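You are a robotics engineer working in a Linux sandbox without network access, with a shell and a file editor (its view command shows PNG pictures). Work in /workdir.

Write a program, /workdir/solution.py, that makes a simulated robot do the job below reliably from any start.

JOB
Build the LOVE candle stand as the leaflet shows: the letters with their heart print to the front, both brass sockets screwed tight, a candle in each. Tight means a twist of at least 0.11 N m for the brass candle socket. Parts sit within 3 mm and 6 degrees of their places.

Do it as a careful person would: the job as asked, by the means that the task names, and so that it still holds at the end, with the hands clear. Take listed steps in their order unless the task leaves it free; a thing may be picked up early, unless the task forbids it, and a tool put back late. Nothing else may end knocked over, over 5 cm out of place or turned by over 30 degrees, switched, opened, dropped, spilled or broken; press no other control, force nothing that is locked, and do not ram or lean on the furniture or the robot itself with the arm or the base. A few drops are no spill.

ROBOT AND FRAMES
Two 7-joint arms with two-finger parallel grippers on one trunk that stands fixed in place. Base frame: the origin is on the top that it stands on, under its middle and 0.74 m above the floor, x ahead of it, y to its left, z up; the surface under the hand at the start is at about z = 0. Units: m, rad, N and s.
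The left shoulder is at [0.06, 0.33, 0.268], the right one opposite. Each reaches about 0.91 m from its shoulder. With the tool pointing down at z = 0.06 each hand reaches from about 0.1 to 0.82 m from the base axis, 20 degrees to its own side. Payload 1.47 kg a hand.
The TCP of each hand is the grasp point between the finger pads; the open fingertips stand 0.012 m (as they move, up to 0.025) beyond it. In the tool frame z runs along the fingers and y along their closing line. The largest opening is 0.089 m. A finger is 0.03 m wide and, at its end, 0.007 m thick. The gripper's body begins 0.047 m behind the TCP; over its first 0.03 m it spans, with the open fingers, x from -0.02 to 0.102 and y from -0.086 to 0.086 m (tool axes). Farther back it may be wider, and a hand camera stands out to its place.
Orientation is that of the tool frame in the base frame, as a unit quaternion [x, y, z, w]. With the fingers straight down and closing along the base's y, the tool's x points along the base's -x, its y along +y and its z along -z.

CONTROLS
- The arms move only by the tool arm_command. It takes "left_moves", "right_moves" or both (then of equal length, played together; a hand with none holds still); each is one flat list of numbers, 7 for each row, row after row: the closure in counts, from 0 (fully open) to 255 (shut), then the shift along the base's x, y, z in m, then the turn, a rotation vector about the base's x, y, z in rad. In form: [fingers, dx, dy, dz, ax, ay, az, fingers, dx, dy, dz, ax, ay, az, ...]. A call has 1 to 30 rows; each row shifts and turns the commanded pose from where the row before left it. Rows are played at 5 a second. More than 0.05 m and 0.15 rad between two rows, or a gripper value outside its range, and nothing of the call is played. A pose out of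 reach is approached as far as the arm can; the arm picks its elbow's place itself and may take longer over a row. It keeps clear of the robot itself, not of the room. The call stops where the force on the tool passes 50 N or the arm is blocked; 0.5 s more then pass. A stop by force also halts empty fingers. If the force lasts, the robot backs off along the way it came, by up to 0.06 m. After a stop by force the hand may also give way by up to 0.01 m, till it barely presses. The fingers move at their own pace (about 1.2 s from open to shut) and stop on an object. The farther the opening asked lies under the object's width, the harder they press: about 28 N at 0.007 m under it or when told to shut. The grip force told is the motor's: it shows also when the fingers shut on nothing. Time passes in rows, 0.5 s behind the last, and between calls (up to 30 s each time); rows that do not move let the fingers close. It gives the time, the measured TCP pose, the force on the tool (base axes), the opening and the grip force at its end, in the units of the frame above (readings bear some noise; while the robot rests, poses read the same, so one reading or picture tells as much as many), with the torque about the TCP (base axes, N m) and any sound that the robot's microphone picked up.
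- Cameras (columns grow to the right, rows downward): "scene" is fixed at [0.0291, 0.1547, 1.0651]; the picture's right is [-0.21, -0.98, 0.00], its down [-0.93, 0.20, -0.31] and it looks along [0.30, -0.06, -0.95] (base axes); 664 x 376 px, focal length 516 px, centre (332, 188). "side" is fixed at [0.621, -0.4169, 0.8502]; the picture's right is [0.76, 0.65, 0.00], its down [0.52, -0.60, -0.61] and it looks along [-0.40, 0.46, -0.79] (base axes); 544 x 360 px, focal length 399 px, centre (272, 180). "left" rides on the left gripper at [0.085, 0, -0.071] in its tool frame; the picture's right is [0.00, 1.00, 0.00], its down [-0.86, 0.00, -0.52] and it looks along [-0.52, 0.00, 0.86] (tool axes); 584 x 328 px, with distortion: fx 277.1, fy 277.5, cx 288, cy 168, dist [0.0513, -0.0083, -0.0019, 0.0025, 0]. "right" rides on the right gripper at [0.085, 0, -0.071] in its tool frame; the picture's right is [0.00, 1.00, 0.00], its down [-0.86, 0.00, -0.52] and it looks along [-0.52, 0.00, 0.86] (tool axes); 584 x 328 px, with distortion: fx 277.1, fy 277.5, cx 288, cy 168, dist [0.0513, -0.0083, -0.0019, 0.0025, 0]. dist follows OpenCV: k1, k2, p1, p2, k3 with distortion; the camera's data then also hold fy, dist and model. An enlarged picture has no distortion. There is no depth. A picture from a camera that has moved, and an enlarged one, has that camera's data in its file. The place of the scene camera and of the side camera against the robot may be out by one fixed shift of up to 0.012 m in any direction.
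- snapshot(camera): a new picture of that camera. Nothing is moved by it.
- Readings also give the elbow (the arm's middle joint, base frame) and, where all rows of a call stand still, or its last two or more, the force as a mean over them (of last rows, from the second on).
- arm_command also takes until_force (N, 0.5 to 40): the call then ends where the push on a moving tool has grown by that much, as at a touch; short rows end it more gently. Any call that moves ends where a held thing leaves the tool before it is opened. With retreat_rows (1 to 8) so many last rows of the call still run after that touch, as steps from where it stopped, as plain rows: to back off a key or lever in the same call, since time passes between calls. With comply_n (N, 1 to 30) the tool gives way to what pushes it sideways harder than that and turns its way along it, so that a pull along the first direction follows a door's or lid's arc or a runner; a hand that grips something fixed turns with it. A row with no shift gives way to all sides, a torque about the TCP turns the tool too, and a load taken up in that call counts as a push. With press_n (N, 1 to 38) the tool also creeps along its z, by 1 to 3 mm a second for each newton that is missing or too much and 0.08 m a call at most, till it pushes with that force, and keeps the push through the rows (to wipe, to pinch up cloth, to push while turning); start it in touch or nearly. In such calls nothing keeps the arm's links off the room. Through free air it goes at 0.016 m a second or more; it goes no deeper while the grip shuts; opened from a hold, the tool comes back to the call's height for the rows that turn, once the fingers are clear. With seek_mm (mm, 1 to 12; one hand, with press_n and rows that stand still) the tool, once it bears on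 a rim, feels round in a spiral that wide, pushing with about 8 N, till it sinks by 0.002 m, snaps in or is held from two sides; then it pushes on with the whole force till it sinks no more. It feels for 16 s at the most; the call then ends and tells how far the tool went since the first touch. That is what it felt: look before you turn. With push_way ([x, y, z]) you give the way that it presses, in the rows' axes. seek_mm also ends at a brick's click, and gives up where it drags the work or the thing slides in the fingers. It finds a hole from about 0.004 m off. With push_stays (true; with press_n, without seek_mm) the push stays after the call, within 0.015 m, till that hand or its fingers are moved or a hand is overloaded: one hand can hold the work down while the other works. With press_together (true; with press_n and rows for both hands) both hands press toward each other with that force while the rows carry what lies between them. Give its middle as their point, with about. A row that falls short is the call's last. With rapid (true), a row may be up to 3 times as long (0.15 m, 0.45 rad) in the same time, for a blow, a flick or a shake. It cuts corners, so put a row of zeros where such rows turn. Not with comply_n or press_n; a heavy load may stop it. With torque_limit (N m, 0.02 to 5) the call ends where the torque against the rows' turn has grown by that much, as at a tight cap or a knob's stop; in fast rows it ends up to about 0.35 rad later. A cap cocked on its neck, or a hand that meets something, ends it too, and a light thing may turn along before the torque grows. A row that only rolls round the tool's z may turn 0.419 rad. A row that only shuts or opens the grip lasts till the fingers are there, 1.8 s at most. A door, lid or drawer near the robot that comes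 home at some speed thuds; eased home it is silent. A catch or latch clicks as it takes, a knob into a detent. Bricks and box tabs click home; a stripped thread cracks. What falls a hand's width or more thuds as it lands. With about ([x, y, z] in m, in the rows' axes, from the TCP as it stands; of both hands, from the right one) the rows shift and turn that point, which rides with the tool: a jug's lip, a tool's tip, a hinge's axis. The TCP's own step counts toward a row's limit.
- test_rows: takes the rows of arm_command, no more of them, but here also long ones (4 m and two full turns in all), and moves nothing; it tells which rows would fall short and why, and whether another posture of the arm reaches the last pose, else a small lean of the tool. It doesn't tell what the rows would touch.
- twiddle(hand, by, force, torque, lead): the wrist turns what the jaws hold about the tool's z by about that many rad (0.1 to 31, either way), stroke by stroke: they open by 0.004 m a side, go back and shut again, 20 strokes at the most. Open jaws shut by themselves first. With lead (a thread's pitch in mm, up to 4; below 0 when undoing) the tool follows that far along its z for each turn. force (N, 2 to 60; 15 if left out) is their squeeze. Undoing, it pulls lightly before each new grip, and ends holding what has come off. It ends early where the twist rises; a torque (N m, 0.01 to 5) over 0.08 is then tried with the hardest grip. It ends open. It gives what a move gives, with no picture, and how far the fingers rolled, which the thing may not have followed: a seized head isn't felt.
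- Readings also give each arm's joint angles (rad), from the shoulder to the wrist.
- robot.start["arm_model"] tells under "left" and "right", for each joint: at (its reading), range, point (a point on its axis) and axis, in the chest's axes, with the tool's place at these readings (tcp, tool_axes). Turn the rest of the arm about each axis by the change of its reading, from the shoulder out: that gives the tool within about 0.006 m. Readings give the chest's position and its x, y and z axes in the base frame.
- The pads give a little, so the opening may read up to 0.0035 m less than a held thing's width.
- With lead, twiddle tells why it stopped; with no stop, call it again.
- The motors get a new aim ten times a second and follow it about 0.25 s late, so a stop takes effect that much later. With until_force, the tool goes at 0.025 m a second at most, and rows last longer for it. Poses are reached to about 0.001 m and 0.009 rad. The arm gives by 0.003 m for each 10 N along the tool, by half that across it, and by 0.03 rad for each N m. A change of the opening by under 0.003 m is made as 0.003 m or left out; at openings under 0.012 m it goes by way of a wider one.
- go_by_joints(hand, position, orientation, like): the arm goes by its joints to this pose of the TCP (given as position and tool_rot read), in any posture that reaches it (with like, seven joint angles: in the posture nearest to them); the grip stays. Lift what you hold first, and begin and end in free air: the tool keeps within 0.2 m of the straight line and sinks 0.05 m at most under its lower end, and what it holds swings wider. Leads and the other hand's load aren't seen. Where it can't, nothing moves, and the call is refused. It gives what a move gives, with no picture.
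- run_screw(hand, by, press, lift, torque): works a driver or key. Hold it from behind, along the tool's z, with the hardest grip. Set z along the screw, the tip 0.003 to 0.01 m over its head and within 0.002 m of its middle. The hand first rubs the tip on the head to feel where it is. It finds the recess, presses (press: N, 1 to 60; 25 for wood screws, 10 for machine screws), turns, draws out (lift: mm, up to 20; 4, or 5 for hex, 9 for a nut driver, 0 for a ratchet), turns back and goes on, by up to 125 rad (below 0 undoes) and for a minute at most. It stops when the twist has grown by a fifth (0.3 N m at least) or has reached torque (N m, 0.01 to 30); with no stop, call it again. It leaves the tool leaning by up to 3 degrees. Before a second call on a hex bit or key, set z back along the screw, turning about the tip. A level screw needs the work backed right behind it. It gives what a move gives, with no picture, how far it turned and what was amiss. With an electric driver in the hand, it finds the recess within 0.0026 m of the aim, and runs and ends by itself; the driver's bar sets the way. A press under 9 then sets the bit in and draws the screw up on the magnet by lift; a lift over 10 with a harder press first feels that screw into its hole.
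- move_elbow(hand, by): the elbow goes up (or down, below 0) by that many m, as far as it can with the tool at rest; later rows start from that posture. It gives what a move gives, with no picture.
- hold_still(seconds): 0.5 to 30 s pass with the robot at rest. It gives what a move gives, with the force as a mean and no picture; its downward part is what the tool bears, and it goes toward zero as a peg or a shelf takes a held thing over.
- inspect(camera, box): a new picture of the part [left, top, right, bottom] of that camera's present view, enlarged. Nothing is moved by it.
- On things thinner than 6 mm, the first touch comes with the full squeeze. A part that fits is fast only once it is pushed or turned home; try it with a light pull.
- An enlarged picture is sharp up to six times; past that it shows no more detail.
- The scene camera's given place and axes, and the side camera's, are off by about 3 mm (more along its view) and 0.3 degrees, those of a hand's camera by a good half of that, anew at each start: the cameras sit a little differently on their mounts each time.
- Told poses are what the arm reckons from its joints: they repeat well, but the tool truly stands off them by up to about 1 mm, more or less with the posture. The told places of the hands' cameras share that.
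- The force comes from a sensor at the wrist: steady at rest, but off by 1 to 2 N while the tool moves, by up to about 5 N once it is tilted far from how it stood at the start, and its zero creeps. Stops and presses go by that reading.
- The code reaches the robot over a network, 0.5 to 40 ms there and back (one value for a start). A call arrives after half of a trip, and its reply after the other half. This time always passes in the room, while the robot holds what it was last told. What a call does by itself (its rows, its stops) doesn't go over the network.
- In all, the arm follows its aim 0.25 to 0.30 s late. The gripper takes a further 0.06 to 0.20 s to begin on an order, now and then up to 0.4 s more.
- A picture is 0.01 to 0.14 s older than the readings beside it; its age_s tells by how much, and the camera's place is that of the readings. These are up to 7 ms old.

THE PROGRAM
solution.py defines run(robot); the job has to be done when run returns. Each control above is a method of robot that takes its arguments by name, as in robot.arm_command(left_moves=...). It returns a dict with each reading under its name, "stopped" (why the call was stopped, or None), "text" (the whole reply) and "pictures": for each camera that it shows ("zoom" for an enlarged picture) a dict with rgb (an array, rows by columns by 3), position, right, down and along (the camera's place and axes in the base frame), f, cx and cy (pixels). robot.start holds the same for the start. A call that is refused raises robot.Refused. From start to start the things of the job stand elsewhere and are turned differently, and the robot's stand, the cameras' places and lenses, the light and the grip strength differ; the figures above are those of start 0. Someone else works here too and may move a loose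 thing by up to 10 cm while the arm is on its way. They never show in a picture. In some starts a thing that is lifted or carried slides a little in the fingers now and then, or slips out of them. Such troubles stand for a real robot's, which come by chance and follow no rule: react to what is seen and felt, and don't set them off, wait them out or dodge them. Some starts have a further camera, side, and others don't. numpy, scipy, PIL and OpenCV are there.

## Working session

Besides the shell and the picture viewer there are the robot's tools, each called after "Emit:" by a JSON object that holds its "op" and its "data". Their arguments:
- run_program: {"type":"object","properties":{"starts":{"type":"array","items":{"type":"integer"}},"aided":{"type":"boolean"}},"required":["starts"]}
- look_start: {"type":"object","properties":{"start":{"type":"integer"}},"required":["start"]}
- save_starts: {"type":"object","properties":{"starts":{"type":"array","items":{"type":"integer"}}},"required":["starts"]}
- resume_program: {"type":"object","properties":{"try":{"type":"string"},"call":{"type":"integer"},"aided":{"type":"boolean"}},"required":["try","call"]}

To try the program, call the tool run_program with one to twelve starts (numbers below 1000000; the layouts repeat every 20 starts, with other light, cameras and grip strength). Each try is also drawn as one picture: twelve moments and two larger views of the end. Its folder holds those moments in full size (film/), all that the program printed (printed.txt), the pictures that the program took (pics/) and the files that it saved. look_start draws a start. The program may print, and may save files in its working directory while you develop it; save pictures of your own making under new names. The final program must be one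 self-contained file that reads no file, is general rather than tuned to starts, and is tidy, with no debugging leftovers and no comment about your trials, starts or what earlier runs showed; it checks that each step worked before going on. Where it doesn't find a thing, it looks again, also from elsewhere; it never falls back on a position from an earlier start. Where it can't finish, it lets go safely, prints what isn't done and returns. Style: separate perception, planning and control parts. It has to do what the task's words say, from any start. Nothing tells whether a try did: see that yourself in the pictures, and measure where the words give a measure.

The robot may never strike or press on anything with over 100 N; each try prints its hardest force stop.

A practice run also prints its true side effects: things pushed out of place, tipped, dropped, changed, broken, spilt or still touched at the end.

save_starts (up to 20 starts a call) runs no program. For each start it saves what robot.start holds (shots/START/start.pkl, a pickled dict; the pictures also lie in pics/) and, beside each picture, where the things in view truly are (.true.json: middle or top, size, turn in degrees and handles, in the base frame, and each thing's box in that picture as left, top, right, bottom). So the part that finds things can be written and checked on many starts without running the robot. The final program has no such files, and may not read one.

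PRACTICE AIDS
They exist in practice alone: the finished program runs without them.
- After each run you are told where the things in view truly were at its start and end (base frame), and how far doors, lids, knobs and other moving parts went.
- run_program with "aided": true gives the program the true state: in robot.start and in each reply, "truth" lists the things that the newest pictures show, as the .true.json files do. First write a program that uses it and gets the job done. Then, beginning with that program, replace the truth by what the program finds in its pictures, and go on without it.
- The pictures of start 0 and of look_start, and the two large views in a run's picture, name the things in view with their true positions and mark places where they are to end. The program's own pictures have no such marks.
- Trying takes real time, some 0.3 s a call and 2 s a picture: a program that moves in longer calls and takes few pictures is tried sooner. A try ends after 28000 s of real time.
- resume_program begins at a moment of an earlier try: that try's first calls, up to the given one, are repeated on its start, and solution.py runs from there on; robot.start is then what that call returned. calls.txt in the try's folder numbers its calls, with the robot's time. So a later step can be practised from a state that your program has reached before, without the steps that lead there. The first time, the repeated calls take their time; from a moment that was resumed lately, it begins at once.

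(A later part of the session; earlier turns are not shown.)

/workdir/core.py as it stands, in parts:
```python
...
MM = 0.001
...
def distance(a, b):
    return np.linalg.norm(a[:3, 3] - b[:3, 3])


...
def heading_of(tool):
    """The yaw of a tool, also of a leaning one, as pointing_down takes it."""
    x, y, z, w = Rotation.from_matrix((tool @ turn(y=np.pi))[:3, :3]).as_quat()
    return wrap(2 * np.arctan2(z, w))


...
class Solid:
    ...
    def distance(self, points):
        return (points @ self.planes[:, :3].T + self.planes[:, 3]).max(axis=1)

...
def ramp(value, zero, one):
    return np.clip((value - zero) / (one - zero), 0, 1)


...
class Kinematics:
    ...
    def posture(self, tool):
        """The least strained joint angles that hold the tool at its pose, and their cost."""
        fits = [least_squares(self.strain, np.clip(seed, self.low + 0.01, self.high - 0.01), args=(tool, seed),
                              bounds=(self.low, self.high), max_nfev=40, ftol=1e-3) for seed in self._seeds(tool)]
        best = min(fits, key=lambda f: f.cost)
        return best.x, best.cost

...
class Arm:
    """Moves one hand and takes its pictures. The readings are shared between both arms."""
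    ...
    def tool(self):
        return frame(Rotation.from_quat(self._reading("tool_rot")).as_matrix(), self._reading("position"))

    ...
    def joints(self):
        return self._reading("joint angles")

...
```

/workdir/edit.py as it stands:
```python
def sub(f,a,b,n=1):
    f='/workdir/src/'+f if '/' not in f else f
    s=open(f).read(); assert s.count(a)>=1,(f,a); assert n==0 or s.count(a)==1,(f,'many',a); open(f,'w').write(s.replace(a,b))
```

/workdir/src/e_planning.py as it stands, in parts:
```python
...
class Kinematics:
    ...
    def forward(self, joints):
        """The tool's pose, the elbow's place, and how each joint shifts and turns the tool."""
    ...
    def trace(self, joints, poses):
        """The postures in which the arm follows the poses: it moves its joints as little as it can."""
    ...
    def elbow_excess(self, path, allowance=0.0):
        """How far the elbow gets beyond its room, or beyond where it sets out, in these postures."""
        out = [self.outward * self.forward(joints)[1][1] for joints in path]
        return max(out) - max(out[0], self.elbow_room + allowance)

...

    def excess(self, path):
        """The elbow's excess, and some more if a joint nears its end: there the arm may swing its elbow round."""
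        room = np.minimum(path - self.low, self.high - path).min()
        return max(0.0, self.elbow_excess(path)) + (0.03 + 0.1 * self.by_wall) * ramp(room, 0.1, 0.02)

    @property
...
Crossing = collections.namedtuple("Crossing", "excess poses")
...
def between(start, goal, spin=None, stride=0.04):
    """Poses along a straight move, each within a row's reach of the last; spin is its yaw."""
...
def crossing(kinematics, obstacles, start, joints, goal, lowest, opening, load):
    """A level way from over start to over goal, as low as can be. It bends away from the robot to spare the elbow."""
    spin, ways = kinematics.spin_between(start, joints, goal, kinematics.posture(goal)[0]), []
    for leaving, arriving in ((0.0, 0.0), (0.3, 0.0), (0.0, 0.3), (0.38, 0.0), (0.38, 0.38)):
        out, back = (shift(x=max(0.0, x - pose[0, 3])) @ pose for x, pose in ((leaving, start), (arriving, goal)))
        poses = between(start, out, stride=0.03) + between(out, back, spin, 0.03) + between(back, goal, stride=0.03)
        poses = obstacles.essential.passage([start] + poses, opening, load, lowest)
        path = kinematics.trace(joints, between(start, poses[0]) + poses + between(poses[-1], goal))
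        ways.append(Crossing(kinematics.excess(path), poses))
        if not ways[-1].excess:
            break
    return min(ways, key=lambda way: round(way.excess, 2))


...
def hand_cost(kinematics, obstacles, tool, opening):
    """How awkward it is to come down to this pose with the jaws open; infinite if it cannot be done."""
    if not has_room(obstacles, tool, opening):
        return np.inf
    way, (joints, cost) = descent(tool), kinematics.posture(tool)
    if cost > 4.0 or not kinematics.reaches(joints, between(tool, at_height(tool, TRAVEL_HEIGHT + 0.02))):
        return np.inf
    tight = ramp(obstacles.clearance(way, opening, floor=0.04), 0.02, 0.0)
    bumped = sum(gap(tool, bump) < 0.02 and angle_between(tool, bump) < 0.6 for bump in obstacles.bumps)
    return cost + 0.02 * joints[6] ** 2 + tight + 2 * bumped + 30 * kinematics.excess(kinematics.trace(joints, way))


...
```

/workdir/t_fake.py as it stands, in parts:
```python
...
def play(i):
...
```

```bash
cd /workdir; sleep 560; cat tmp/f1.txt | cut -c1-260
```

```text
0 rrllllrr elbow0  46s
1 rrlrllrr elbow0 noswing:r:socketL noswing:r:V noswing:r:V+look noswing:r:candleL noswingL:r:candleL 67s
2 rrlrlrrr elbow11 noswing:r:candleL 44s
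3 rrllllrr elbow0 noswing:r:socketE 57s
4 rrlrllrr elbow0  50s
5 rrllllrr elbow0  30s
6 rrllllrr elbow0  35s
7 rrllllrr elbow0  35s
8 rrlrllrr elbow0  49s
9 rrlllrrr elbow0  57s
10 rrllllrr elbow0  49s
11 rrllllrr elbow0  40s
12 rrllllrr elbow0  38s
13 rrlllrrr elbow0  53s
14 rrlllrrr elbow8  41s
15 rrllllrr elbow0  35s
16 rrllllrr elbow0  36s
17 rrllllrr elbow0  40s
18 rrllllrr elbow0 noswing:r:socketE 50s
19 rrllllrr elbow0  37s
20 [stand [0.41 0.17]] lrlllllr elbow0 aside:candle 135s
21 [socket [ 0.22 -0.24]] rrlrllrr elbow0 noswing:r:V noswing:r:V+look noswing:r:candleL noswingL:r:candleL 56s
22 [stand [ 0.31 -0.1 ]] rrlrlrrr elbow0 noswing:r:E 51s
23 [socket [ 0.28 -0.16]] rrlrl !!! E: the right hand did not get there: out of reach @fill>carry_to>cross>move>_check_arrival elbow0 noswing:r:socketE 42s
24 [socket [ 0.32 -0.29]] rrlrllrr elbow0  47s
25 [stand [ 0.31 -0.  ]] rrllllrr elbow0  29s
26 [stand [ 0.32 -0.07]] rrllllrr elbow0  36s
27 [stand [0.36 0.07]] rrllllrr elbow0  31s
28 [socket [ 0.34 -0.36]] rrlrllrr elbow0  46s
29 [socket [ 0.3  -0.41]] rrlrllrr elbow0  44s
30 [stand [0.32 0.05]] rrllllrr elbow0  45s
31 [socket [ 0.37 -0.32]] rrllllrr elbow0  46s
32 [stand [0.4  0.03]] rrllllrr elbow0  35s
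33 [stand [ 0.29 -0.1 ]] rrlllrrr elbow7  52s
```

```bash
cd /workdir; tail -8 tmp/f1.txt | cut -c1-260; pgrep -af t_fake; cat t_fake.py; cat shim_drop.py; cat shim.py; cat tracer.py
```

```text
32 [stand [0.4  0.03]] rrllllrr elbow0  35s
33 [stand [ 0.29 -0.1 ]] rrlllrrr elbow7  52s
34 [socket [ 0.22 -0.39]] rllllrrr elbow5 aside:socket 85s
35 [socket [ 0.24 -0.3 ]] rrllllrr elbow0  38s
36 [socket [ 0.34 -0.21]] rrllllrr elbow0  33s
37 [socket [ 0.36 -0.45]] rrllllrr elbow0  39s
38 [socket [ 0.23 -0.24]] rrllllrr elbow0  49s
39 [stand [ 0.39 -0.01]] rrllllrr elbow0  35s
"""kinematics-only rehearsal of the job"""
from t_right import *
import core, traceback
np.set_printoptions(precision=2,suppress=True,linewidth=200)
class Fake:
    Refused=KeyError
    def __init__(s,job): s.job=job; s.H={h.side:h for h in job.hands}; s.notes=[]; s.room=(1,''); s.elbow=0; s.tag=''; s.skip=[]
    def put(s,side,q):
        h=s.H[side]; K=h.kinematics; T,e,_=K.forward(q); s.elbow=max(s.elbow,K.by_wall*(e[1]-K.elbow_room))
        return {side+'_position':T[:3,3],side+'_tool_rot':Rotation.from_matrix(T[:3,:3]).as_quat(),side+'_joint angles':q,side+'_elbow':e,'stopped':None}
    def arm_command(s,left_moves=None,right_moves=None,**o):
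        side='left' if left_moves else 'right'; h=s.H[side]; rows=np.reshape(left_moves or right_moves,(-1,7)); T=h.aim; P=[]
        for r in rows:
            if np.linalg.norm(r[1:4])>0.05 or np.linalg.norm(r[4:])>0.42: raise KeyError('long row')
            T=frame((turn(*r[4:])@T)[:3,:3],T[:3,3]+r[1:4]); P.append(T)
        path=h.kinematics.trace(h.joints,P); K=h.kinematics
        for q in path: r=s.put(side,q)
        if K.by_wall and np.minimum(path-K.low,K.high-path).min()<0.02 and len(rows)>1: s.notes.append(f'limit:{s.tag}')
        if not h.load: r[side+'_width']=FULL_OPENING*(1-rows[-1,0]/255)
        return r
    def go_by_joints(s,hand,position,orientation,like):
        h=s.H[hand]; T=frame(Rotation.from_quat(orientation).as_matrix(),position)
        return s.put(hand,h.kinematics.trace(np.array(like),[T,T])[-1])
def patch(F):
    H=core.Hand; no=lambda *a,**k:None
    H.look=H.refit=H.refit_load=H.check_seat=H.follow_stand=no
    def grip(self,part,grasp):
        self.closure=255; self.readings[self.side+'_width']=grasp.width; self.load,self.load_width=Thing(part.shape,inverse(self.tool)@part.pose),grasp.width
    def lower(self,seat,turned,offset): self.move(self.scene.seat_pose(seat)@turned@inverse(self.load.pose)); return 0
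    def screw(self,seat,heading,arc):
        self.roll(-(arc-0.3),self.held.pose); self.regrip(seat,heading); self.roll(-np.random.rand()*(arc-.3),self.held.pose); self.let_go()
    H.grip,H.lower,H.screw=grip,lower,screw
    def swing_(*a):
        r=SW(*a)
        if r is None: F.notes.append(f'noswing{"L" if a[-1] else ""}:{"lr"[int(a[0].outward<0)]}:{F.tag}')
        return r
    core.swing=swing_
SW=core.swing
def play(i):
    rng=np.random.default_rng(i); job=setup(i%20); sc=job.scene; F=Fake(job); patch(F); t=time.time(); o=f'{i} '
    for h in job.hands: h.robot=F; h.readings.update(F.put(h.side,h.joints)); h.aim=h.tool
    d=shift(*rng.normal(size=2)*0.003)
    for th in sc.things(): th.pose=d@th.pose
    sc.stand.pose=sc.stand.pose@placed(*rng.normal(size=2)*0.004,0,rng.normal()*0.01)
    moved=None
    if i//20%2:
        for _ in range(200):
            th=([sc.stand]*2+[p for p in sc.loose if p.shape is SOCKET])[rng.integers(4)]; a=rng.random()*6.28; r=rng.uniform(.03,.1)
            new=Thing(th.shape,shift(r*np.cos(a),r*np.sin(a))@th.pose@turn(z=rng.normal()*0.2))
            if th.shape is SOCKET: new.pose[2,3]=ground_under(new.middle[None],sc.boards())[0]
            P=carry(new.pose,new.shape.skin); P=P[P[:,2]>new.bottom+0.002]
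            if P[:,0].min()>0.13 and all(min(so.distance(carry(inverse(p),P)).min() for so in sh.solids)>1e-3 for sh,p in sc.things([th])): th.pose=new.pose; o+=f'[{th.shape.name} {th.middle[:2]}] '; break
    S=job.surveyor
    def sweep(shape,place):
        for _ in itertools.islice(S.tour(S.hands_for(place)[0],place,(-.7,.7,0,1.6,-1.6)),2): pass
        sc.loose.append(Thing(shape,grounded(shape,LAST[0]))); F.notes.append('aside:'+shape.name)
    LAST=[None]; sd=SD
    def set_down(self,target): LAST[0]=target; return sd(self,raised(target,0.025))
    core.Hand.set_down=set_down; S.sweep=sweep
    try:
        F.tag='survey'; S.overview()
        for b in sc.boards():
            n=len(list(itertools.islice(S.tour(S.hands_for(b.middle)[0],b.middle+0.04*UP,(-.7,.7,0,1.6,-1.6)),3)))
            if n<3: F.notes.append(f'views{n}')
        for seat in SEATS:
            F.tag=seat.name.replace('letter ','').replace(' by the ',''); job.fill(seat); o+=''.join(h.side[0] for h in job.hands if job.attempts[seat,h])
            if rng.random()<0.25:
                F.tag+='+look'
                for h in job.hands: h.withdraw()
                S.overview()
        F.tag='end'; job.finish=None
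        for h in job.hands: h.withdraw()
        for h in job.hands: h.wait_aside()
    except (Setback,KeyError) as e: o+=f' !!! {F.tag}: {e} @'+'>'.join(f.name for f in traceback.extract_tb(e.__traceback__)[1:])
    return o+f' elbow{F.elbow*1e3:.0f} '+' '.join(dict.fromkeys(F.notes))+f' {time.time()-t:.0f}s'
SD=core.Hand.set_down
if __name__=='__main__':
    with Pool(2) as p:
        for o in p.imap(play,range(int(sys.argv[1]),int(sys.argv[2]))): print(o,flush=True)
import sys; sys.path.insert(0,'/workdir')
import contextlib, tracer, sabot
def run(robot):
    sabot.install(robot,0.4)
    with open('log.txt','w') as f, contextlib.redirect_stdout(f): tracer.run(robot)
    L=open('log.txt').read().split('\n')
    print('\n'.join([l[:130] for l in L if l.startswith(('!! DROP','!! SETB','== stand_aside','Not','Done','Traceback')) and 'slipped out' not in l][:24]+[l[:160] for l in L[-2:]]))
import sys; sys.path.insert(0,'/workdir')
import contextlib, tracer
def run(robot):
    with open('log.txt','w') as f, contextlib.redirect_stdout(f): tracer.run(robot)
    L=open('log.txt').read().split('\n')
    print('\n'.join([l[:160] for l in L if l.startswith(('!!','Not','Done'))][:12]+[l[:160] for l in L[-4:]]))
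"""dev-only tracing: wraps the core with logs and overlay pictures"""
import core, pickle, traceback, time, os
from dev import *
LOG=[]; N=[0]; VIEWS={}
def log(*a): print(*a,flush=True)
def short(T): return f'({T[0,3]*1e3:.1f} {T[1,3]*1e3:.1f} {T[2,3]*1e3:.1f} y{np.degrees(yaw_of(T)):.1f} t{np.degrees(tilt_of(T)):.1f})'
def pack(v):
    k=id(v)
    if k not in VIEWS: VIEWS[k]=(v,len(VIEWS))
    return VIEWS[k][1]
def dump():
    vs=[dict(jpg=cv2.imencode('.png',v.rgb)[1],told=v.told,pose=v.pose,focal=v.focal,centre=v.centre,dist=v.distortion,hand=[(getattr(v,'op',89),b[1]) for b in map(tuple,v.blockers)]) for v,_ in VIEWS.values()]
    pickle.dump((vs,LOG),open('trace.pkl','wb'))
_look=core.Arm.look
class Spy:
    def __init__(s,r): s.r=r; s.truth=None; s.start=r.start; s.Refused=r.Refused
    def __getattr__(s,n):
        f=getattr(s.r,n)
        def g(**k):
            x=f(**k)
            if n in('snapshot','inspect'): s.truth=x.get('truth')
            return x
        return g
SEEN={}
def truth_log(h):
    for t in h.robot.truth or []:
        c=np.array(t.get('middle',t.get('centre',[0,0,0])),float); n=t['name']
        if h.load and np.linalg.norm(c-h.held.middle)<0.04 and ('socket' in n)==(h.load.shape is SOCKET) and 'stand' not in n and 'board' not in n:
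            log('    true in hand',n[-8:],(carry(inverse(h.tool),c)*1e3).round(1),'est',(carry(h.load.pose,h.load.shape.middle)*1e3).round(1),{k:v for k,v in t.items() if k in('size',) or 'turn' in k or 'tilt' in k})
def look(self,*a):
    v=_look(self,*a); truth_log(self); v.op=round(self.opening/MM); pack(v); return v
core.Arm.look=look
DEPTH=[0]
_fit=core.fit
def fit_(views,shape,guess,spread,reach=3*MM,blockers=(),pivot=None,start=None):
    r=_fit(views,shape,guess,spread,reach,blockers,pivot,start)
    if not DEPTH[0]:
        P=guess if pivot is None else pivot; d=inverse(P)@r.pose@inverse(guess)@P
        LOG.append(dict(kind='fit',views=[pack(v) for v in views],shape=shape.name,guess=guess,pose=r.pose,support=r.support,spread=spread,reach=reach,pivot=pivot,blockers=[(s.name,p) for s,p in blockers]))
        log(f'   fit#{len(LOG)-1} {shape.name} s{r.support:.2f} {short(r.pose)} d',(d[:3,3]*1e3).round(1),np.degrees(rotvec(d)).round(1))
    return r
core.fit=fit_
_search=core.search
def search_(views,shape,rests,area,blockers=(),**k):
    DEPTH[0]+=1; t=time.time()
    try: r=_search(views,shape,rests,area,blockers,**k)
    finally: DEPTH[0]-=1
    LOG.append(dict(kind='search',views=[pack(v) for v in views],shape=shape.name,rests=rests,area=area,kw=k,pose=r[0].pose if r else None,all=[(x.pose,x.support) for x in r],blockers=[(s.name,p) for s,p in blockers]))
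    log(f'   search#{len(LOG)-1} {shape.name} {time.time()-t:.0f}s',*[f's{x.support:.2f}{short(x.pose)}' for x in r[:3]])
    return r
core.search=search_
_cal=core.calibrate
def cal(*a,**k):
    r=_cal(*a,**k); log(f'   cal s{r[1].support:.2f}',short(r[1].pose),(r[0][:3,3]*1e3).round(1),rotvec(r[0]).round(4)); return r
core.calibrate=cal
def wrapm(cls,name):
    f=getattr(cls,name)
    def g(self,*a,**k):
        h=self if isinstance(self,core.Arm) else self.hands[0]
        try: r=f(self,*a,**k)
        except core.Setback as e:
            if not getattr(e,'said',0): log('!! SETBACK in',name,e); e.said=1
            raise
        if isinstance(self,core.Arm):
            log(f' {name} t{h.readings["time_s"]:.0f} {h.side[0]} tool({h.tool[0,3]*1e3:.1f} {h.tool[1,3]*1e3:.1f} {h.tool[2,3]*1e3:.1f} h{np.degrees(heading_of(h.tool)):.0f}) w{h.opening*1e3:.1f} ey{h.elbow[1]:.2f} j4 {h.joints[3]:.2f}',('load'+short(h.held.pose)) if h.load else '',r if isinstance(r,(bool,float,str)) else '')
        else: log(f'== {name} t{h.readings["time_s"]:.0f}',getattr(a[0],'name','') if a else '')
        return r
    setattr(cls,name,g)
_order=core.Arm._order
ELB=[0,0]
def order(self,control,**k):
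    def c(**k):
        reply=control(**k); self.readings['truth']=reply.get('truth')
        for l in reply['text'].split('\n'):
            if not (l.startswith(('left_','right_','chest','time_s','truth','head pan','stops so far','hardest press')) or 'allow a turn' in l or 'as much as was asked' in l or 'amount asked' in l or not l.strip()): log('!! |' if 'leant' in l or 'blocked' in l else '    |',l[:230])
        ELB[0]=max(ELB[0],reply['left_elbow'][1]-HANDS['left'].kinematics.elbow_room) if 'left' in HANDS else 0
        if 'like' in k:
            d=np.abs(np.array(reply[self.side+'_joint angles'])-k['like']).max()
            if d>0.15: log('!! posture off',self.side,np.round(k['like'],2),reply[self.side+'_joint angles'])
        if self.side+'_moves' in k and 'like' not in k:
            K=self.kinematics; q=np.array(reply[self.side+'_joint angles']); rows=np.reshape(k[self.side+'_moves'],(-1,7)); T=self.aim; P=[]
            for r in rows: T=frame((turn(*r[4:])@T)[:3,:3],T[:3,3]+r[1:4]); P.append(T)
            if not reply['stopped']:
                p=K.trace(self.joints,P)[-1]; d=np.linalg.norm(K.forward(p)[1]-K.forward(q)[1])
                if d>0.05: log('!! elbow repicked',self.side,self.joints.round(2),'pred',p.round(2),'got',q.round(2),K.forward(p)[1].round(2),K.forward(q)[1].round(2))
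        return reply
    HANDS[self.side]=self
    return _order(self,c,**k)
HANDS={}
core.Arm._order=order
for n in ('take','take_fallen','drag','set_down','lift','carry_to','put_in','lower','gauge','screw','let_go','check_seat','feel_down','steady_twist','go_by_joints','withdraw'): wrapm(core.Hand,n)
for n in ('fill','stand_aside'): wrapm(core.Job,n)
for n in ('survey','review_seats','examine','sweep'): wrapm(core.Surveyor,n)
_swing=core.swing
def swing_(*a):
    r=_swing(*a)
    if r is None or a[-1] is not None: log('!! swing', 'none' if r is None else 'with load',a[0].outward,a[2][:3,3].round(2),a[3].round(2),'->',a[4][:3,3].round(2),a[0].posture(a[4])[0].round(2))
    return r
core.swing=swing_
def run(robot):
    try: core.run(Spy(robot))
    except Exception: log(traceback.format_exc())
    dump(); log('max left elbow over room %.3f'%ELB[0],'t',HANDS['left'].readings['time_s']); 
    for _ in range(0): log('.')
```

```bash
cd /workdir; cat > t_23.py <<'E'
from t_fake import *
import t_fake
_m=core.Arm.move
def move(self,*g,**k):
    q=self.joints.copy(); a=self.aim
    try: _m(self,*g,**k)
    except Setback:
        K=self.kinematics
        print('FAIL',self.side,q,a[:3,3],np.degrees(heading_of(a)),'->',g[-1][:3,3],np.degrees(heading_of(g[-1])),self.joints,self.tool[:3,3]); print(K.low,K.high)
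        print('post start',K.posture(a),'post end',K.posture(g[-1]))
        for p in g[::3]: print(p[:3,3],round(np.degrees(heading_of(p))))
        raise
core.Arm.move=move
_c=core.crossing
def crossing(*a):
    r=_c(*a); print('crossing',a[0].outward,round(r.excess,3),a[2][:3,3],a[4][:3,3],a[3]); return r
core.crossing=crossing
print(play(23))
E
python t_23.py 2>&1 | tail -40
```

```text
crossing 1.0 0.0 [ 0.26 -0.3   0.05] [ 0.29 -0.12  0.07] [ 0.83  0.98  0.67  1.28 -0.62  1.09 -0.  ]
crossing -1.0 0.026 [0.23 0.18 0.1 ] [ 0.26 -0.3   0.05] [ 0.91  0.39  0.36  1.95 -0.18  0.84 -0.19]
crossing -1.0 0.028 [ 0.26 -0.3   0.07] [ 0.29 -0.12  0.06] [-0.12 -0.79  0.43  3.13  0.43  0.79  2.77]
crossing 1.0 0.0 [0.37 0.34 0.05] [0.25 0.12 0.08] [ 0.12 -0.17 -0.18  2.81 -0.06  0.5  -1.22]
crossing 1.0 0.0 [0.37 0.34 0.08] [0.25 0.12 0.07] [ 0.12 -0.26 -0.18  2.79 -0.08  0.61 -1.21]
crossing 1.0 0.0 [0.37 0.34 0.08] [0.25 0.12 0.07] [ 0.12 -0.26 -0.18  2.79 -0.08  0.61 -1.21]
crossing 1.0 0.009 [0.27 0.3  0.05] [0.26 0.06 0.08] [-0.56 -0.86  1.02  3.06  0.97  0.9  -1.7 ]
crossing 1.0 0.007 [0.27 0.3  0.05] [0.26 0.06 0.08] [-0.57 -0.86  1.02  3.06  0.97  0.9   1.44]
crossing 1.0 0.0 [0.27 0.3  0.06] [0.26 0.06 0.08] [ 0.25 -0.44  0.06  3.   -0.25  0.75  2.42]
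crossing 1.0 0.074 [0.27 0.3  0.06] [0.26 0.06 0.09] [ 0.15 -0.25  0.32  2.85 -0.33  0.92  2.62]
crossing -1.0 0.0 [0.27 0.3  0.05] [0.26 0.06 0.08] [ 0.92  0.93  0.51  1.26 -0.47  1.07  2.7 ]
crossing -1.0 0.0 [0.27 0.3  0.05] [0.26 0.06 0.08] [ 0.75  1.05  0.84  1.24 -0.77  1.17 -0.31]
crossing -1.0 0.0 [0.27 0.3  0.06] [0.26 0.06 0.08] [ 0.72  0.84  0.62  1.55 -0.42  0.71 -0.49]
crossing -1.0 0.0 [0.27 0.3  0.06] [0.26 0.06 0.09] [ 0.61  0.8   0.65  1.77 -0.18  0.36 -0.74]
crossing -1.0 0.0 [0.27 0.3  0.08] [0.26 0.06 0.07] [ 0.59  0.75  0.68  1.77 -0.17  0.41 -0.73]
crossing -1.0 0.0 [0.27 0.3  0.08] [0.26 0.06 0.07] [ 0.59  0.75  0.68  1.77 -0.17  0.41 -0.73]
crossing 1.0 0.0 [0.34 0.43 0.05] [0.28 0.   0.08] [-0.21 -0.21 -0.15  2.85 -0.07  0.5  -1.52]
crossing 1.0 0.0 [0.34 0.43 0.08] [0.28 0.   0.07] [-0.21 -0.31 -0.15  2.84 -0.08  0.61 -1.51]
crossing 1.0 0.0 [0.34 0.43 0.08] [0.28 0.   0.07] [-0.21 -0.31 -0.15  2.84 -0.08  0.61 -1.51]
crossing 1.0 0.13 [0.24 0.39 0.05] [ 0.29 -0.06  0.08] [-0.88 -0.96  0.9   3.16  0.91  0.95 -2.12]
crossing 1.0 0.13 [0.24 0.39 0.05] [ 0.29 -0.06  0.08] [-0.88 -0.95  0.89  3.16  0.9   0.94  1.03]
crossing 1.0 0.118 [0.24 0.39 0.06] [ 0.29 -0.06  0.08] [-1.   -0.78  0.61  3.13  0.85  0.95 -2.37]
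crossing 1.0 0.13 [0.24 0.39 0.06] [ 0.29 -0.06  0.08] [-0.67 -0.91  0.96  3.15  0.64  0.84  1.44]
crossing 1.0 0.0 [0.24 0.39 0.06] [ 0.29 -0.06  0.09] [-1.27 -0.56  0.55  3.04  0.86  1.07 -2.66]
crossing -1.0 0.0 [0.24 0.39 0.06] [ 0.29 -0.06  0.08] [ 0.95  1.17  0.71  0.97 -0.6   0.98 -0.41]
crossing -1.0 0.0 [0.24 0.39 0.06] [ 0.29 -0.06  0.09] [ 0.76  1.1   0.77  1.31 -0.56  0.58 -0.44]
crossing -1.0 0.0 [0.24 0.39 0.08] [ 0.29 -0.06  0.07] [ 0.75  1.06  0.79  1.31 -0.54  0.61 -0.44]
crossing -1.0 0.0 [0.24 0.39 0.08] [ 0.29 -0.06  0.07] [ 0.75  1.06  0.79  1.31 -0.54  0.61 -0.44]
FAIL right [ 0.75  1.06  0.79  1.31 -0.54  0.61 -0.44] [0.24 0.39 0.08] -70.00000000000001 -> [ 0.29 -0.06  0.2 ] -78.75277205305778 [ 0.85  1.22  0.78  0.35 -0.42  1.35 -0.79] [0.43 0.35 0.23]
[-3.05 -2.02 -3.05 -0.05 -3.05 -1.66 -3.05] [3.05 2.06 3.05 3.16 3.05 3.11 3.05]
post start (array([ 0.73,  1.07,  0.82,  1.31, -0.58,  0.62, -0.42]), np.float64(0.8592955107577641)) post end (array([ 0.29, -0.55,  0.34,  2.68,  0.81,  0.95, -1.64]), np.float64(0.01763120301320821))
[0.24 0.39 0.2 ] -70
[0.32 0.39 0.2 ] -70
[0.37 0.37 0.2 ] -71
[0.36 0.28 0.2 ] -72
[0.34 0.2  0.2 ] -74
[0.32 0.11 0.2 ] -75
[0.3  0.03 0.2 ] -77
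[ 0.29 -0.06  0.2 ] -79
23 [socket [ 0.28 -0.16]] rrlrl !!! E: the right hand did not get there: out of reach @fill>carry_to>cross>move>move>_check_arrival elbow0 noswing:r:socketE 38s
```

```bash
cd /workdir; cat > e1.py <<'E'
from edit import sub
f='src/e_planning.py'
sub(f,'''    def excess(self, path):
        """The elbow's excess, and some more if a joint nears its end: there the arm may swing its elbow round."""
        room = np.minimum(path - self.low, self.high - path).min()
        return max(0.0, self.elbow_excess(path)) + (0.03 + 0.1 * self.by_wall) * ramp(room, 0.1, 0.02)
''','''    def excess(self, joints, poses):
        """The elbow's excess as the tool follows the poses.

        More is added where the tool falls short, or where a joint nears its end: there the elbow may swing round.
        """
        path = self.trace(joints, poses)
        room = np.minimum(path - self.low, self.high - path).min()
        short = max(distance(self.forward(posture)[0], pose) for posture, pose in zip(path[1:], poses))
        return (max(0.0, self.elbow_excess(path)) + (0.03 + 0.1 * self.by_wall) * ramp(room, 0.1, 0.02)
                + 0.1 * ramp(short, 4 * MM, 10 * MM))
''')
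sub(f,'''        path = kinematics.trace(joints, between(start, poses[0]) + poses + between(poses[-1], goal))
        ways.append(Crossing(kinematics.excess(path), poses))
''','''        whole = between(start, poses[0]) + poses + between(poses[-1], goal)
        ways.append(Crossing(kinematics.excess(joints, whole), poses))
''')
sub(f,"30 * kinematics.excess(kinematics.trace(joints, way))","30 * kinematics.excess(joints, way)")
E
python e1.py; grep -n "\.excess(" src/*.py t_*.py | cut -c1-150; sh build.sh; python t_23.py 2>&1 | tail -8; cat sabot.py; cp shim_drop.py solution.py
```

```text
src/e_planning.py:181:        ways.append(Crossing(kinematics.excess(joints, whole), poses))
src/e_planning.py:296:    return cost + 0.02 * joints[6] ** 2 + tight + 2 * bumped + 30 * kinematics.excess(joints, way)
crossing -1.0 0.0 [ 0.36 -0.21  0.09] [0.23 0.18 0.14] [ 0.41 -0.25 -0.02  2.75 -0.01  0.63 -0.13]
crossing -1.0 0.0 [ 0.36 -0.3   0.09] [0.23 0.18 0.14] [ 0.1  -0.33  0.01  2.83  0.    0.64  0.1 ]
crossing -1.0 0.0 [ 0.36 -0.3   0.11] [0.23 0.18 0.12] [ 0.1  -0.41  0.    2.8   0.    0.75  0.1 ]
crossing -1.0 0.0 [ 0.36 -0.3   0.11] [0.23 0.18 0.12] [ 0.1  -0.41  0.    2.8   0.    0.75  0.1 ]
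crossing -1.0 0.0 [ 0.36 -0.21  0.09] [ 0.29 -0.12  0.14] [ 0.41 -0.25 -0.02  2.75 -0.01  0.63 -0.13]
crossing -1.0 0.0 [ 0.36 -0.21  0.11] [ 0.29 -0.12  0.12] [ 0.41 -0.32 -0.02  2.73 -0.01  0.73 -0.13]
crossing -1.0 0.0 [ 0.36 -0.21  0.11] [ 0.29 -0.12  0.12] [ 0.41 -0.32 -0.02  2.73 -0.01  0.73 -0.13]
23 [socket [ 0.28 -0.16]] rrlrllrr elbow0 noswing:r:socketE 50s
"""dev-only: makes the hand drop parts on the way"""
import core, tracer, numpy as np
from core import *
def install(robot, share=0.5):
    rng=np.random.default_rng(int(abs(robot.start['right_position'][0])*1e4+abs(robot.start['left_position'][1])*1e5+robot.start['pictures']['left']['rgb'].sum()%1000))
    todo={s for s in SEATS if rng.random()<share}; armed=[None]
    _carry=core.Hand.carry_to; _follow=core.Arm.follow
    def carry_to(self,seat,turned):
        if seat in todo: todo.discard(seat); armed[0]=seat
        return _carry(self,seat,turned)
    def follow(self,poses,**o):
        if armed[0] and self.load and len(poses)>3:
            seat=armed[0]; armed[0]=None; k=int(rng.integers(1,len(poses)))
            _follow(self,poses[:k],**o); c=self.closure; w=self.opening
            tracer.log('!! DROP',seat.name,f'{k}/{len(poses)}',self.held.middle.round(3))
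            self.set_opening(w+0.006); self.rest(3); self.set_opening(0); self.rest(3)
            return _follow(self,poses[k:],**o)
        return _follow(self,poses,**o)
    core.Hand.carry_to=carry_to; core.Arm.follow=follow
```

Emit:
{"op": "run_program", "data": {"starts": [201,218,223,230], "aided": true}}

```text
start 201: the program ran to its end; ended at 855 s after 578 calls; force stops 0; side effects: none; picture: runs/035_start201/film.png
truly, at the start (base frame, m): letter stand middle [0.326, -0.026, 0.017], turned -78.0 degrees; block letter l middle [0.339, 0.243, 0.045], turned -111.0 degrees; block letter o middle [0.237, 0.282, 0.045], turned -111.0 degrees; block letter v middle [0.376, 0.336, 0.045], turned -111.0 degrees; block letter e middle [0.274, 0.376, 0.045], turned -111.0 degrees; battery taper candle middle [0.345, -0.265, 0.063], turned -90.0 degrees; battery taper candle middle [0.345, -0.355, 0.063], turned -90.0 degrees; brass candle socket middle [0.25, -0.265, 0.032], turned -90.0 degrees; brass candle socket middle [0.25, -0.355, 0.032], turned -90.0 degrees; leaflet middle [0.556, -0.033, 0.133], turned -92.0 degrees; letter board middle [0.306, 0.309, 0.008], turned -111.0 degrees; candle board middle [0.295, -0.31, 0.008], turned -90.0 degrees
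truly, at the end (base frame, m): letter stand middle [0.326, -0.022, 0.017], turned -78.0 degrees; block letter l middle [0.316, 0.065, 0.057], turned -78.0 degrees; block letter o middle [0.328, 0.007, 0.057], turned -79.0 degrees; block letter v middle [0.34, -0.049, 0.057], turned -78.0 degrees; block letter e middle [0.351, -0.105, 0.057], turned -79.0 degrees; battery taper candle middle [0.296, 0.126, 0.099], turned -10.0 degrees; battery taper candle middle [0.356, -0.168, 0.099], turned 11.0 degrees; brass candle socket middle [0.296, 0.125, 0.044], turned 36.0 degrees; brass candle socket middle [0.356, -0.169, 0.044], turned 7.0 degrees; letter board middle [0.306, 0.309, 0.008], turned -111.0 degrees; candle board middle [0.295, -0.31, 0.008], turned -90.0 degrees
!! DROP socket by the L 3/4 [0.296 0.121 0.091]
!! DROP candle by the L 4/20 [ 0.345 -0.264  0.206]
Done.
max left elbow over room 0.000 t 855.1

start 218: the program ran to its end; ended at 1428 s after 795 calls; force stops 0; side effects: none; picture: runs/035_start218/film.png
truly, at the start (base frame, m): letter stand middle [0.284, 0.014, 0.017], turned -95.0 degrees; block letter l middle [0.35, 0.26, 0.045], turned -90.0 degrees; block letter o middle [0.24, 0.259, 0.045], turned -90.0 degrees; block letter v middle [0.35, 0.36, 0.045], turned -90.0 degrees; block letter e middle [0.24, 0.36, 0.045], turned -90.0 degrees; battery taper candle middle [0.379, -0.293, 0.063], turned -119.0 degrees; battery taper candle middle [0.335, -0.372, 0.063], turned -119.0 degrees; brass candle socket middle [0.285, -0.261, 0.032], turned -22.0 degrees; brass candle socket middle [0.264, -0.336, 0.032], turned 30.0 degrees; leaflet middle [0.56, 0.016, 0.133], turned -92.0 degrees; letter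 board middle [0.295, 0.31, 0.008], turned -90.0 degrees; candle board middle [0.314, -0.308, 0.008], turned -119.0 degrees
truly, at the end (base frame, m): letter stand middle [0.285, 0.015, 0.017], turned -95.0 degrees; block letter l middle [0.3, 0.101, 0.057], turned -95.0 degrees; block letter o middle [0.295, 0.043, 0.057], turned -95.0 degrees; block letter v middle [0.506, 0.309, 0.006], turned -43.0 degrees; block letter e middle [0.24, 0.359, 0.045], turned -90.0 degrees; battery taper candle middle [0.379, -0.293, 0.063], turned -119.0 degrees; battery taper candle middle [0.335, -0.372, 0.063], turned -119.0 degrees; brass candle socket middle [0.298, 0.165, 0.044], turned -106.0 degrees; brass candle socket middle [0.272, -0.134, 0.044], turned 2.0 degrees; candle board middle [0.314, -0.308, 0.008], turned -119.0 degrees; letter board middle [0.295, 0.309, 0.008], turned -90.0 degrees
!! DROP letter O 4/14 [0.239 0.26  0.183]
!! DROP letter V 5/19 [0.344 0.331 0.188]
== stand_aside t773 
== stand_aside t849 
!! SETBACK in take_fallen the fingers missed the V
!! SETBACK in withdraw the right hand did not get there: out of reach
!! SETBACK in take_fallen the fingers missed the V
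!! SETBACK in withdraw the right hand did not get there: out of reach
== stand_aside t1238 
Not done: letter V, letter E, candle by the L, candle by the E
max left elbow over room 0.000 t 1428.0

start 223: the program ran to its end; ended at 1473 s after 872 calls; force stops 0; side effects: none; picture: runs/035_start223/film.png
truly, at the start (base frame, m): letter stand middle [0.269, 0.029, 0.017], turned -79.0 degrees; block letter l middle [0.372, 0.336, 0.045], turned -70.0 degrees; block letter o middle [0.269, 0.298, 0.045], turned -70.0 degrees; block letter v middle [0.338, 0.43, 0.045], turned -70.0 degrees; block letter e middle [0.235, 0.393, 0.045], turned -70.0 degrees; battery taper candle middle [0.355, -0.209, 0.063], turned -90.0 degrees; battery taper candle middle [0.354, -0.299, 0.063], turned -90.0 degrees; brass candle socket middle [0.26, -0.208, 0.032], turned -90.0 degrees; brass candle socket middle [0.259, -0.298, 0.032], turned -90.0 degrees; leaflet middle [0.551, -0.008, 0.133], turned -88.0 degrees; candle board middle [0.304, -0.254, 0.008], turned -90.0 degrees; letter board middle [0.303, 0.364, 0.008], turned -70.0 degrees
truly, at the end (base frame, m): letter stand middle [0.269, 0.023, 0.017], turned -80.0 degrees; block letter l middle [0.261, 0.111, 0.057], turned -80.0 degrees; block letter o middle [0.272, 0.053, 0.057], turned -80.0 degrees; block letter v middle [0.282, -0.004, 0.057], turned -80.0 degrees; block letter e middle [0.292, -0.061, 0.057], turned -79.0 degrees; battery taper candle middle [0.296, -0.124, 0.099], turned -44.0 degrees; battery taper candle middle [0.242, 0.171, 0.099], turned 142.0 degrees; brass candle socket middle [0.242, 0.171, 0.044], turned -32.0 degrees; brass candle socket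 middle [0.295, -0.124, 0.044], turned 125.0 degrees; letter board middle [0.303, 0.364, 0.008], turned -70.0 degrees; candle board middle [0.304, -0.254, 0.008], turned -91.0 degrees; leaflet middle [0.552, -0.008, 0.133], turned -88.0 degrees
!! DROP socket by the L 5/38 [ 0.259 -0.175  0.091]
!! DROP letter E 15/22 [0.275 0.081 0.189]
== stand_aside t882 
== stand_aside t958 
!! DROP candle by the L 19/24 [0.307 0.112 0.22 ]
== stand_aside t1148 
== stand_aside t1203 
== stand_aside t1252 
== stand_aside t1317 
== stand_aside t1370 
Done.
max left elbow over room 0.000 t 1473.3

start 230: the program ran to its end; ended at 1119 s after 685 calls; force stops 0; side effects: none; picture: runs/035_start230/film.png
truly, at the start (base frame, m): letter stand middle [0.335, 0.012, 0.017], turned -84.0 degrees; block letter l middle [0.349, 0.296, 0.045], turned -100.0 degrees; block letter o middle [0.24, 0.315, 0.045], turned -100.0 degrees; block letter v middle [0.367, 0.394, 0.045], turned -100.0 degrees; block letter e middle [0.259, 0.414, 0.045], turned -100.0 degrees; battery taper candle middle [0.378, -0.268, 0.063], turned -91.0 degrees; battery taper candle middle [0.377, -0.358, 0.063], turned -91.0 degrees; brass candle socket middle [0.283, -0.267, 0.032], turned -91.0 degrees; brass candle socket middle [0.282, -0.357, 0.032], turned -91.0 degrees; candle board middle [0.328, -0.312, 0.008], turned -91.0 degrees; leaflet middle [0.557, -0.015, 0.133], turned -86.0 degrees; letter board middle [0.304, 0.355, 0.008], turned -100.0 degrees
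truly, at the end (base frame, m): letter stand middle [0.334, 0.014, 0.017], turned -84.0 degrees; block letter l middle [0.334, 0.101, 0.057], turned -84.0 degrees; block letter o middle [0.34, 0.044, 0.057], turned -84.0 degrees; block letter v middle [0.345, -0.014, 0.057], turned -84.0 degrees; block letter e middle [0.351, -0.071, 0.057], turned -84.0 degrees; battery taper candle middle [0.349, -0.135, 0.099], turned 107.0 degrees; battery taper candle middle [0.32, 0.164, 0.099], turned -6.0 degrees; brass candle socket middle [0.319, 0.164, 0.044], turned -104.0 degrees; brass candle socket middle [0.349, -0.135, 0.044], turned -168.0 degrees; candle board middle [0.328, -0.312, 0.008], turned -91.0 degrees; letter board middle [0.303, 0.355, 0.008], turned -100.0 degrees; leaflet middle [0.557, -0.015, 0.133], turned -86.0 degrees
!! DROP letter V 13/20 [0.352 0.132 0.188]
== stand_aside t651 
!! DROP candle by the L 5/21 [ 0.374 -0.238  0.206]
== stand_aside t926 
== stand_aside t1005 
Done.
max left elbow over room 0.000 t 1118.8
```

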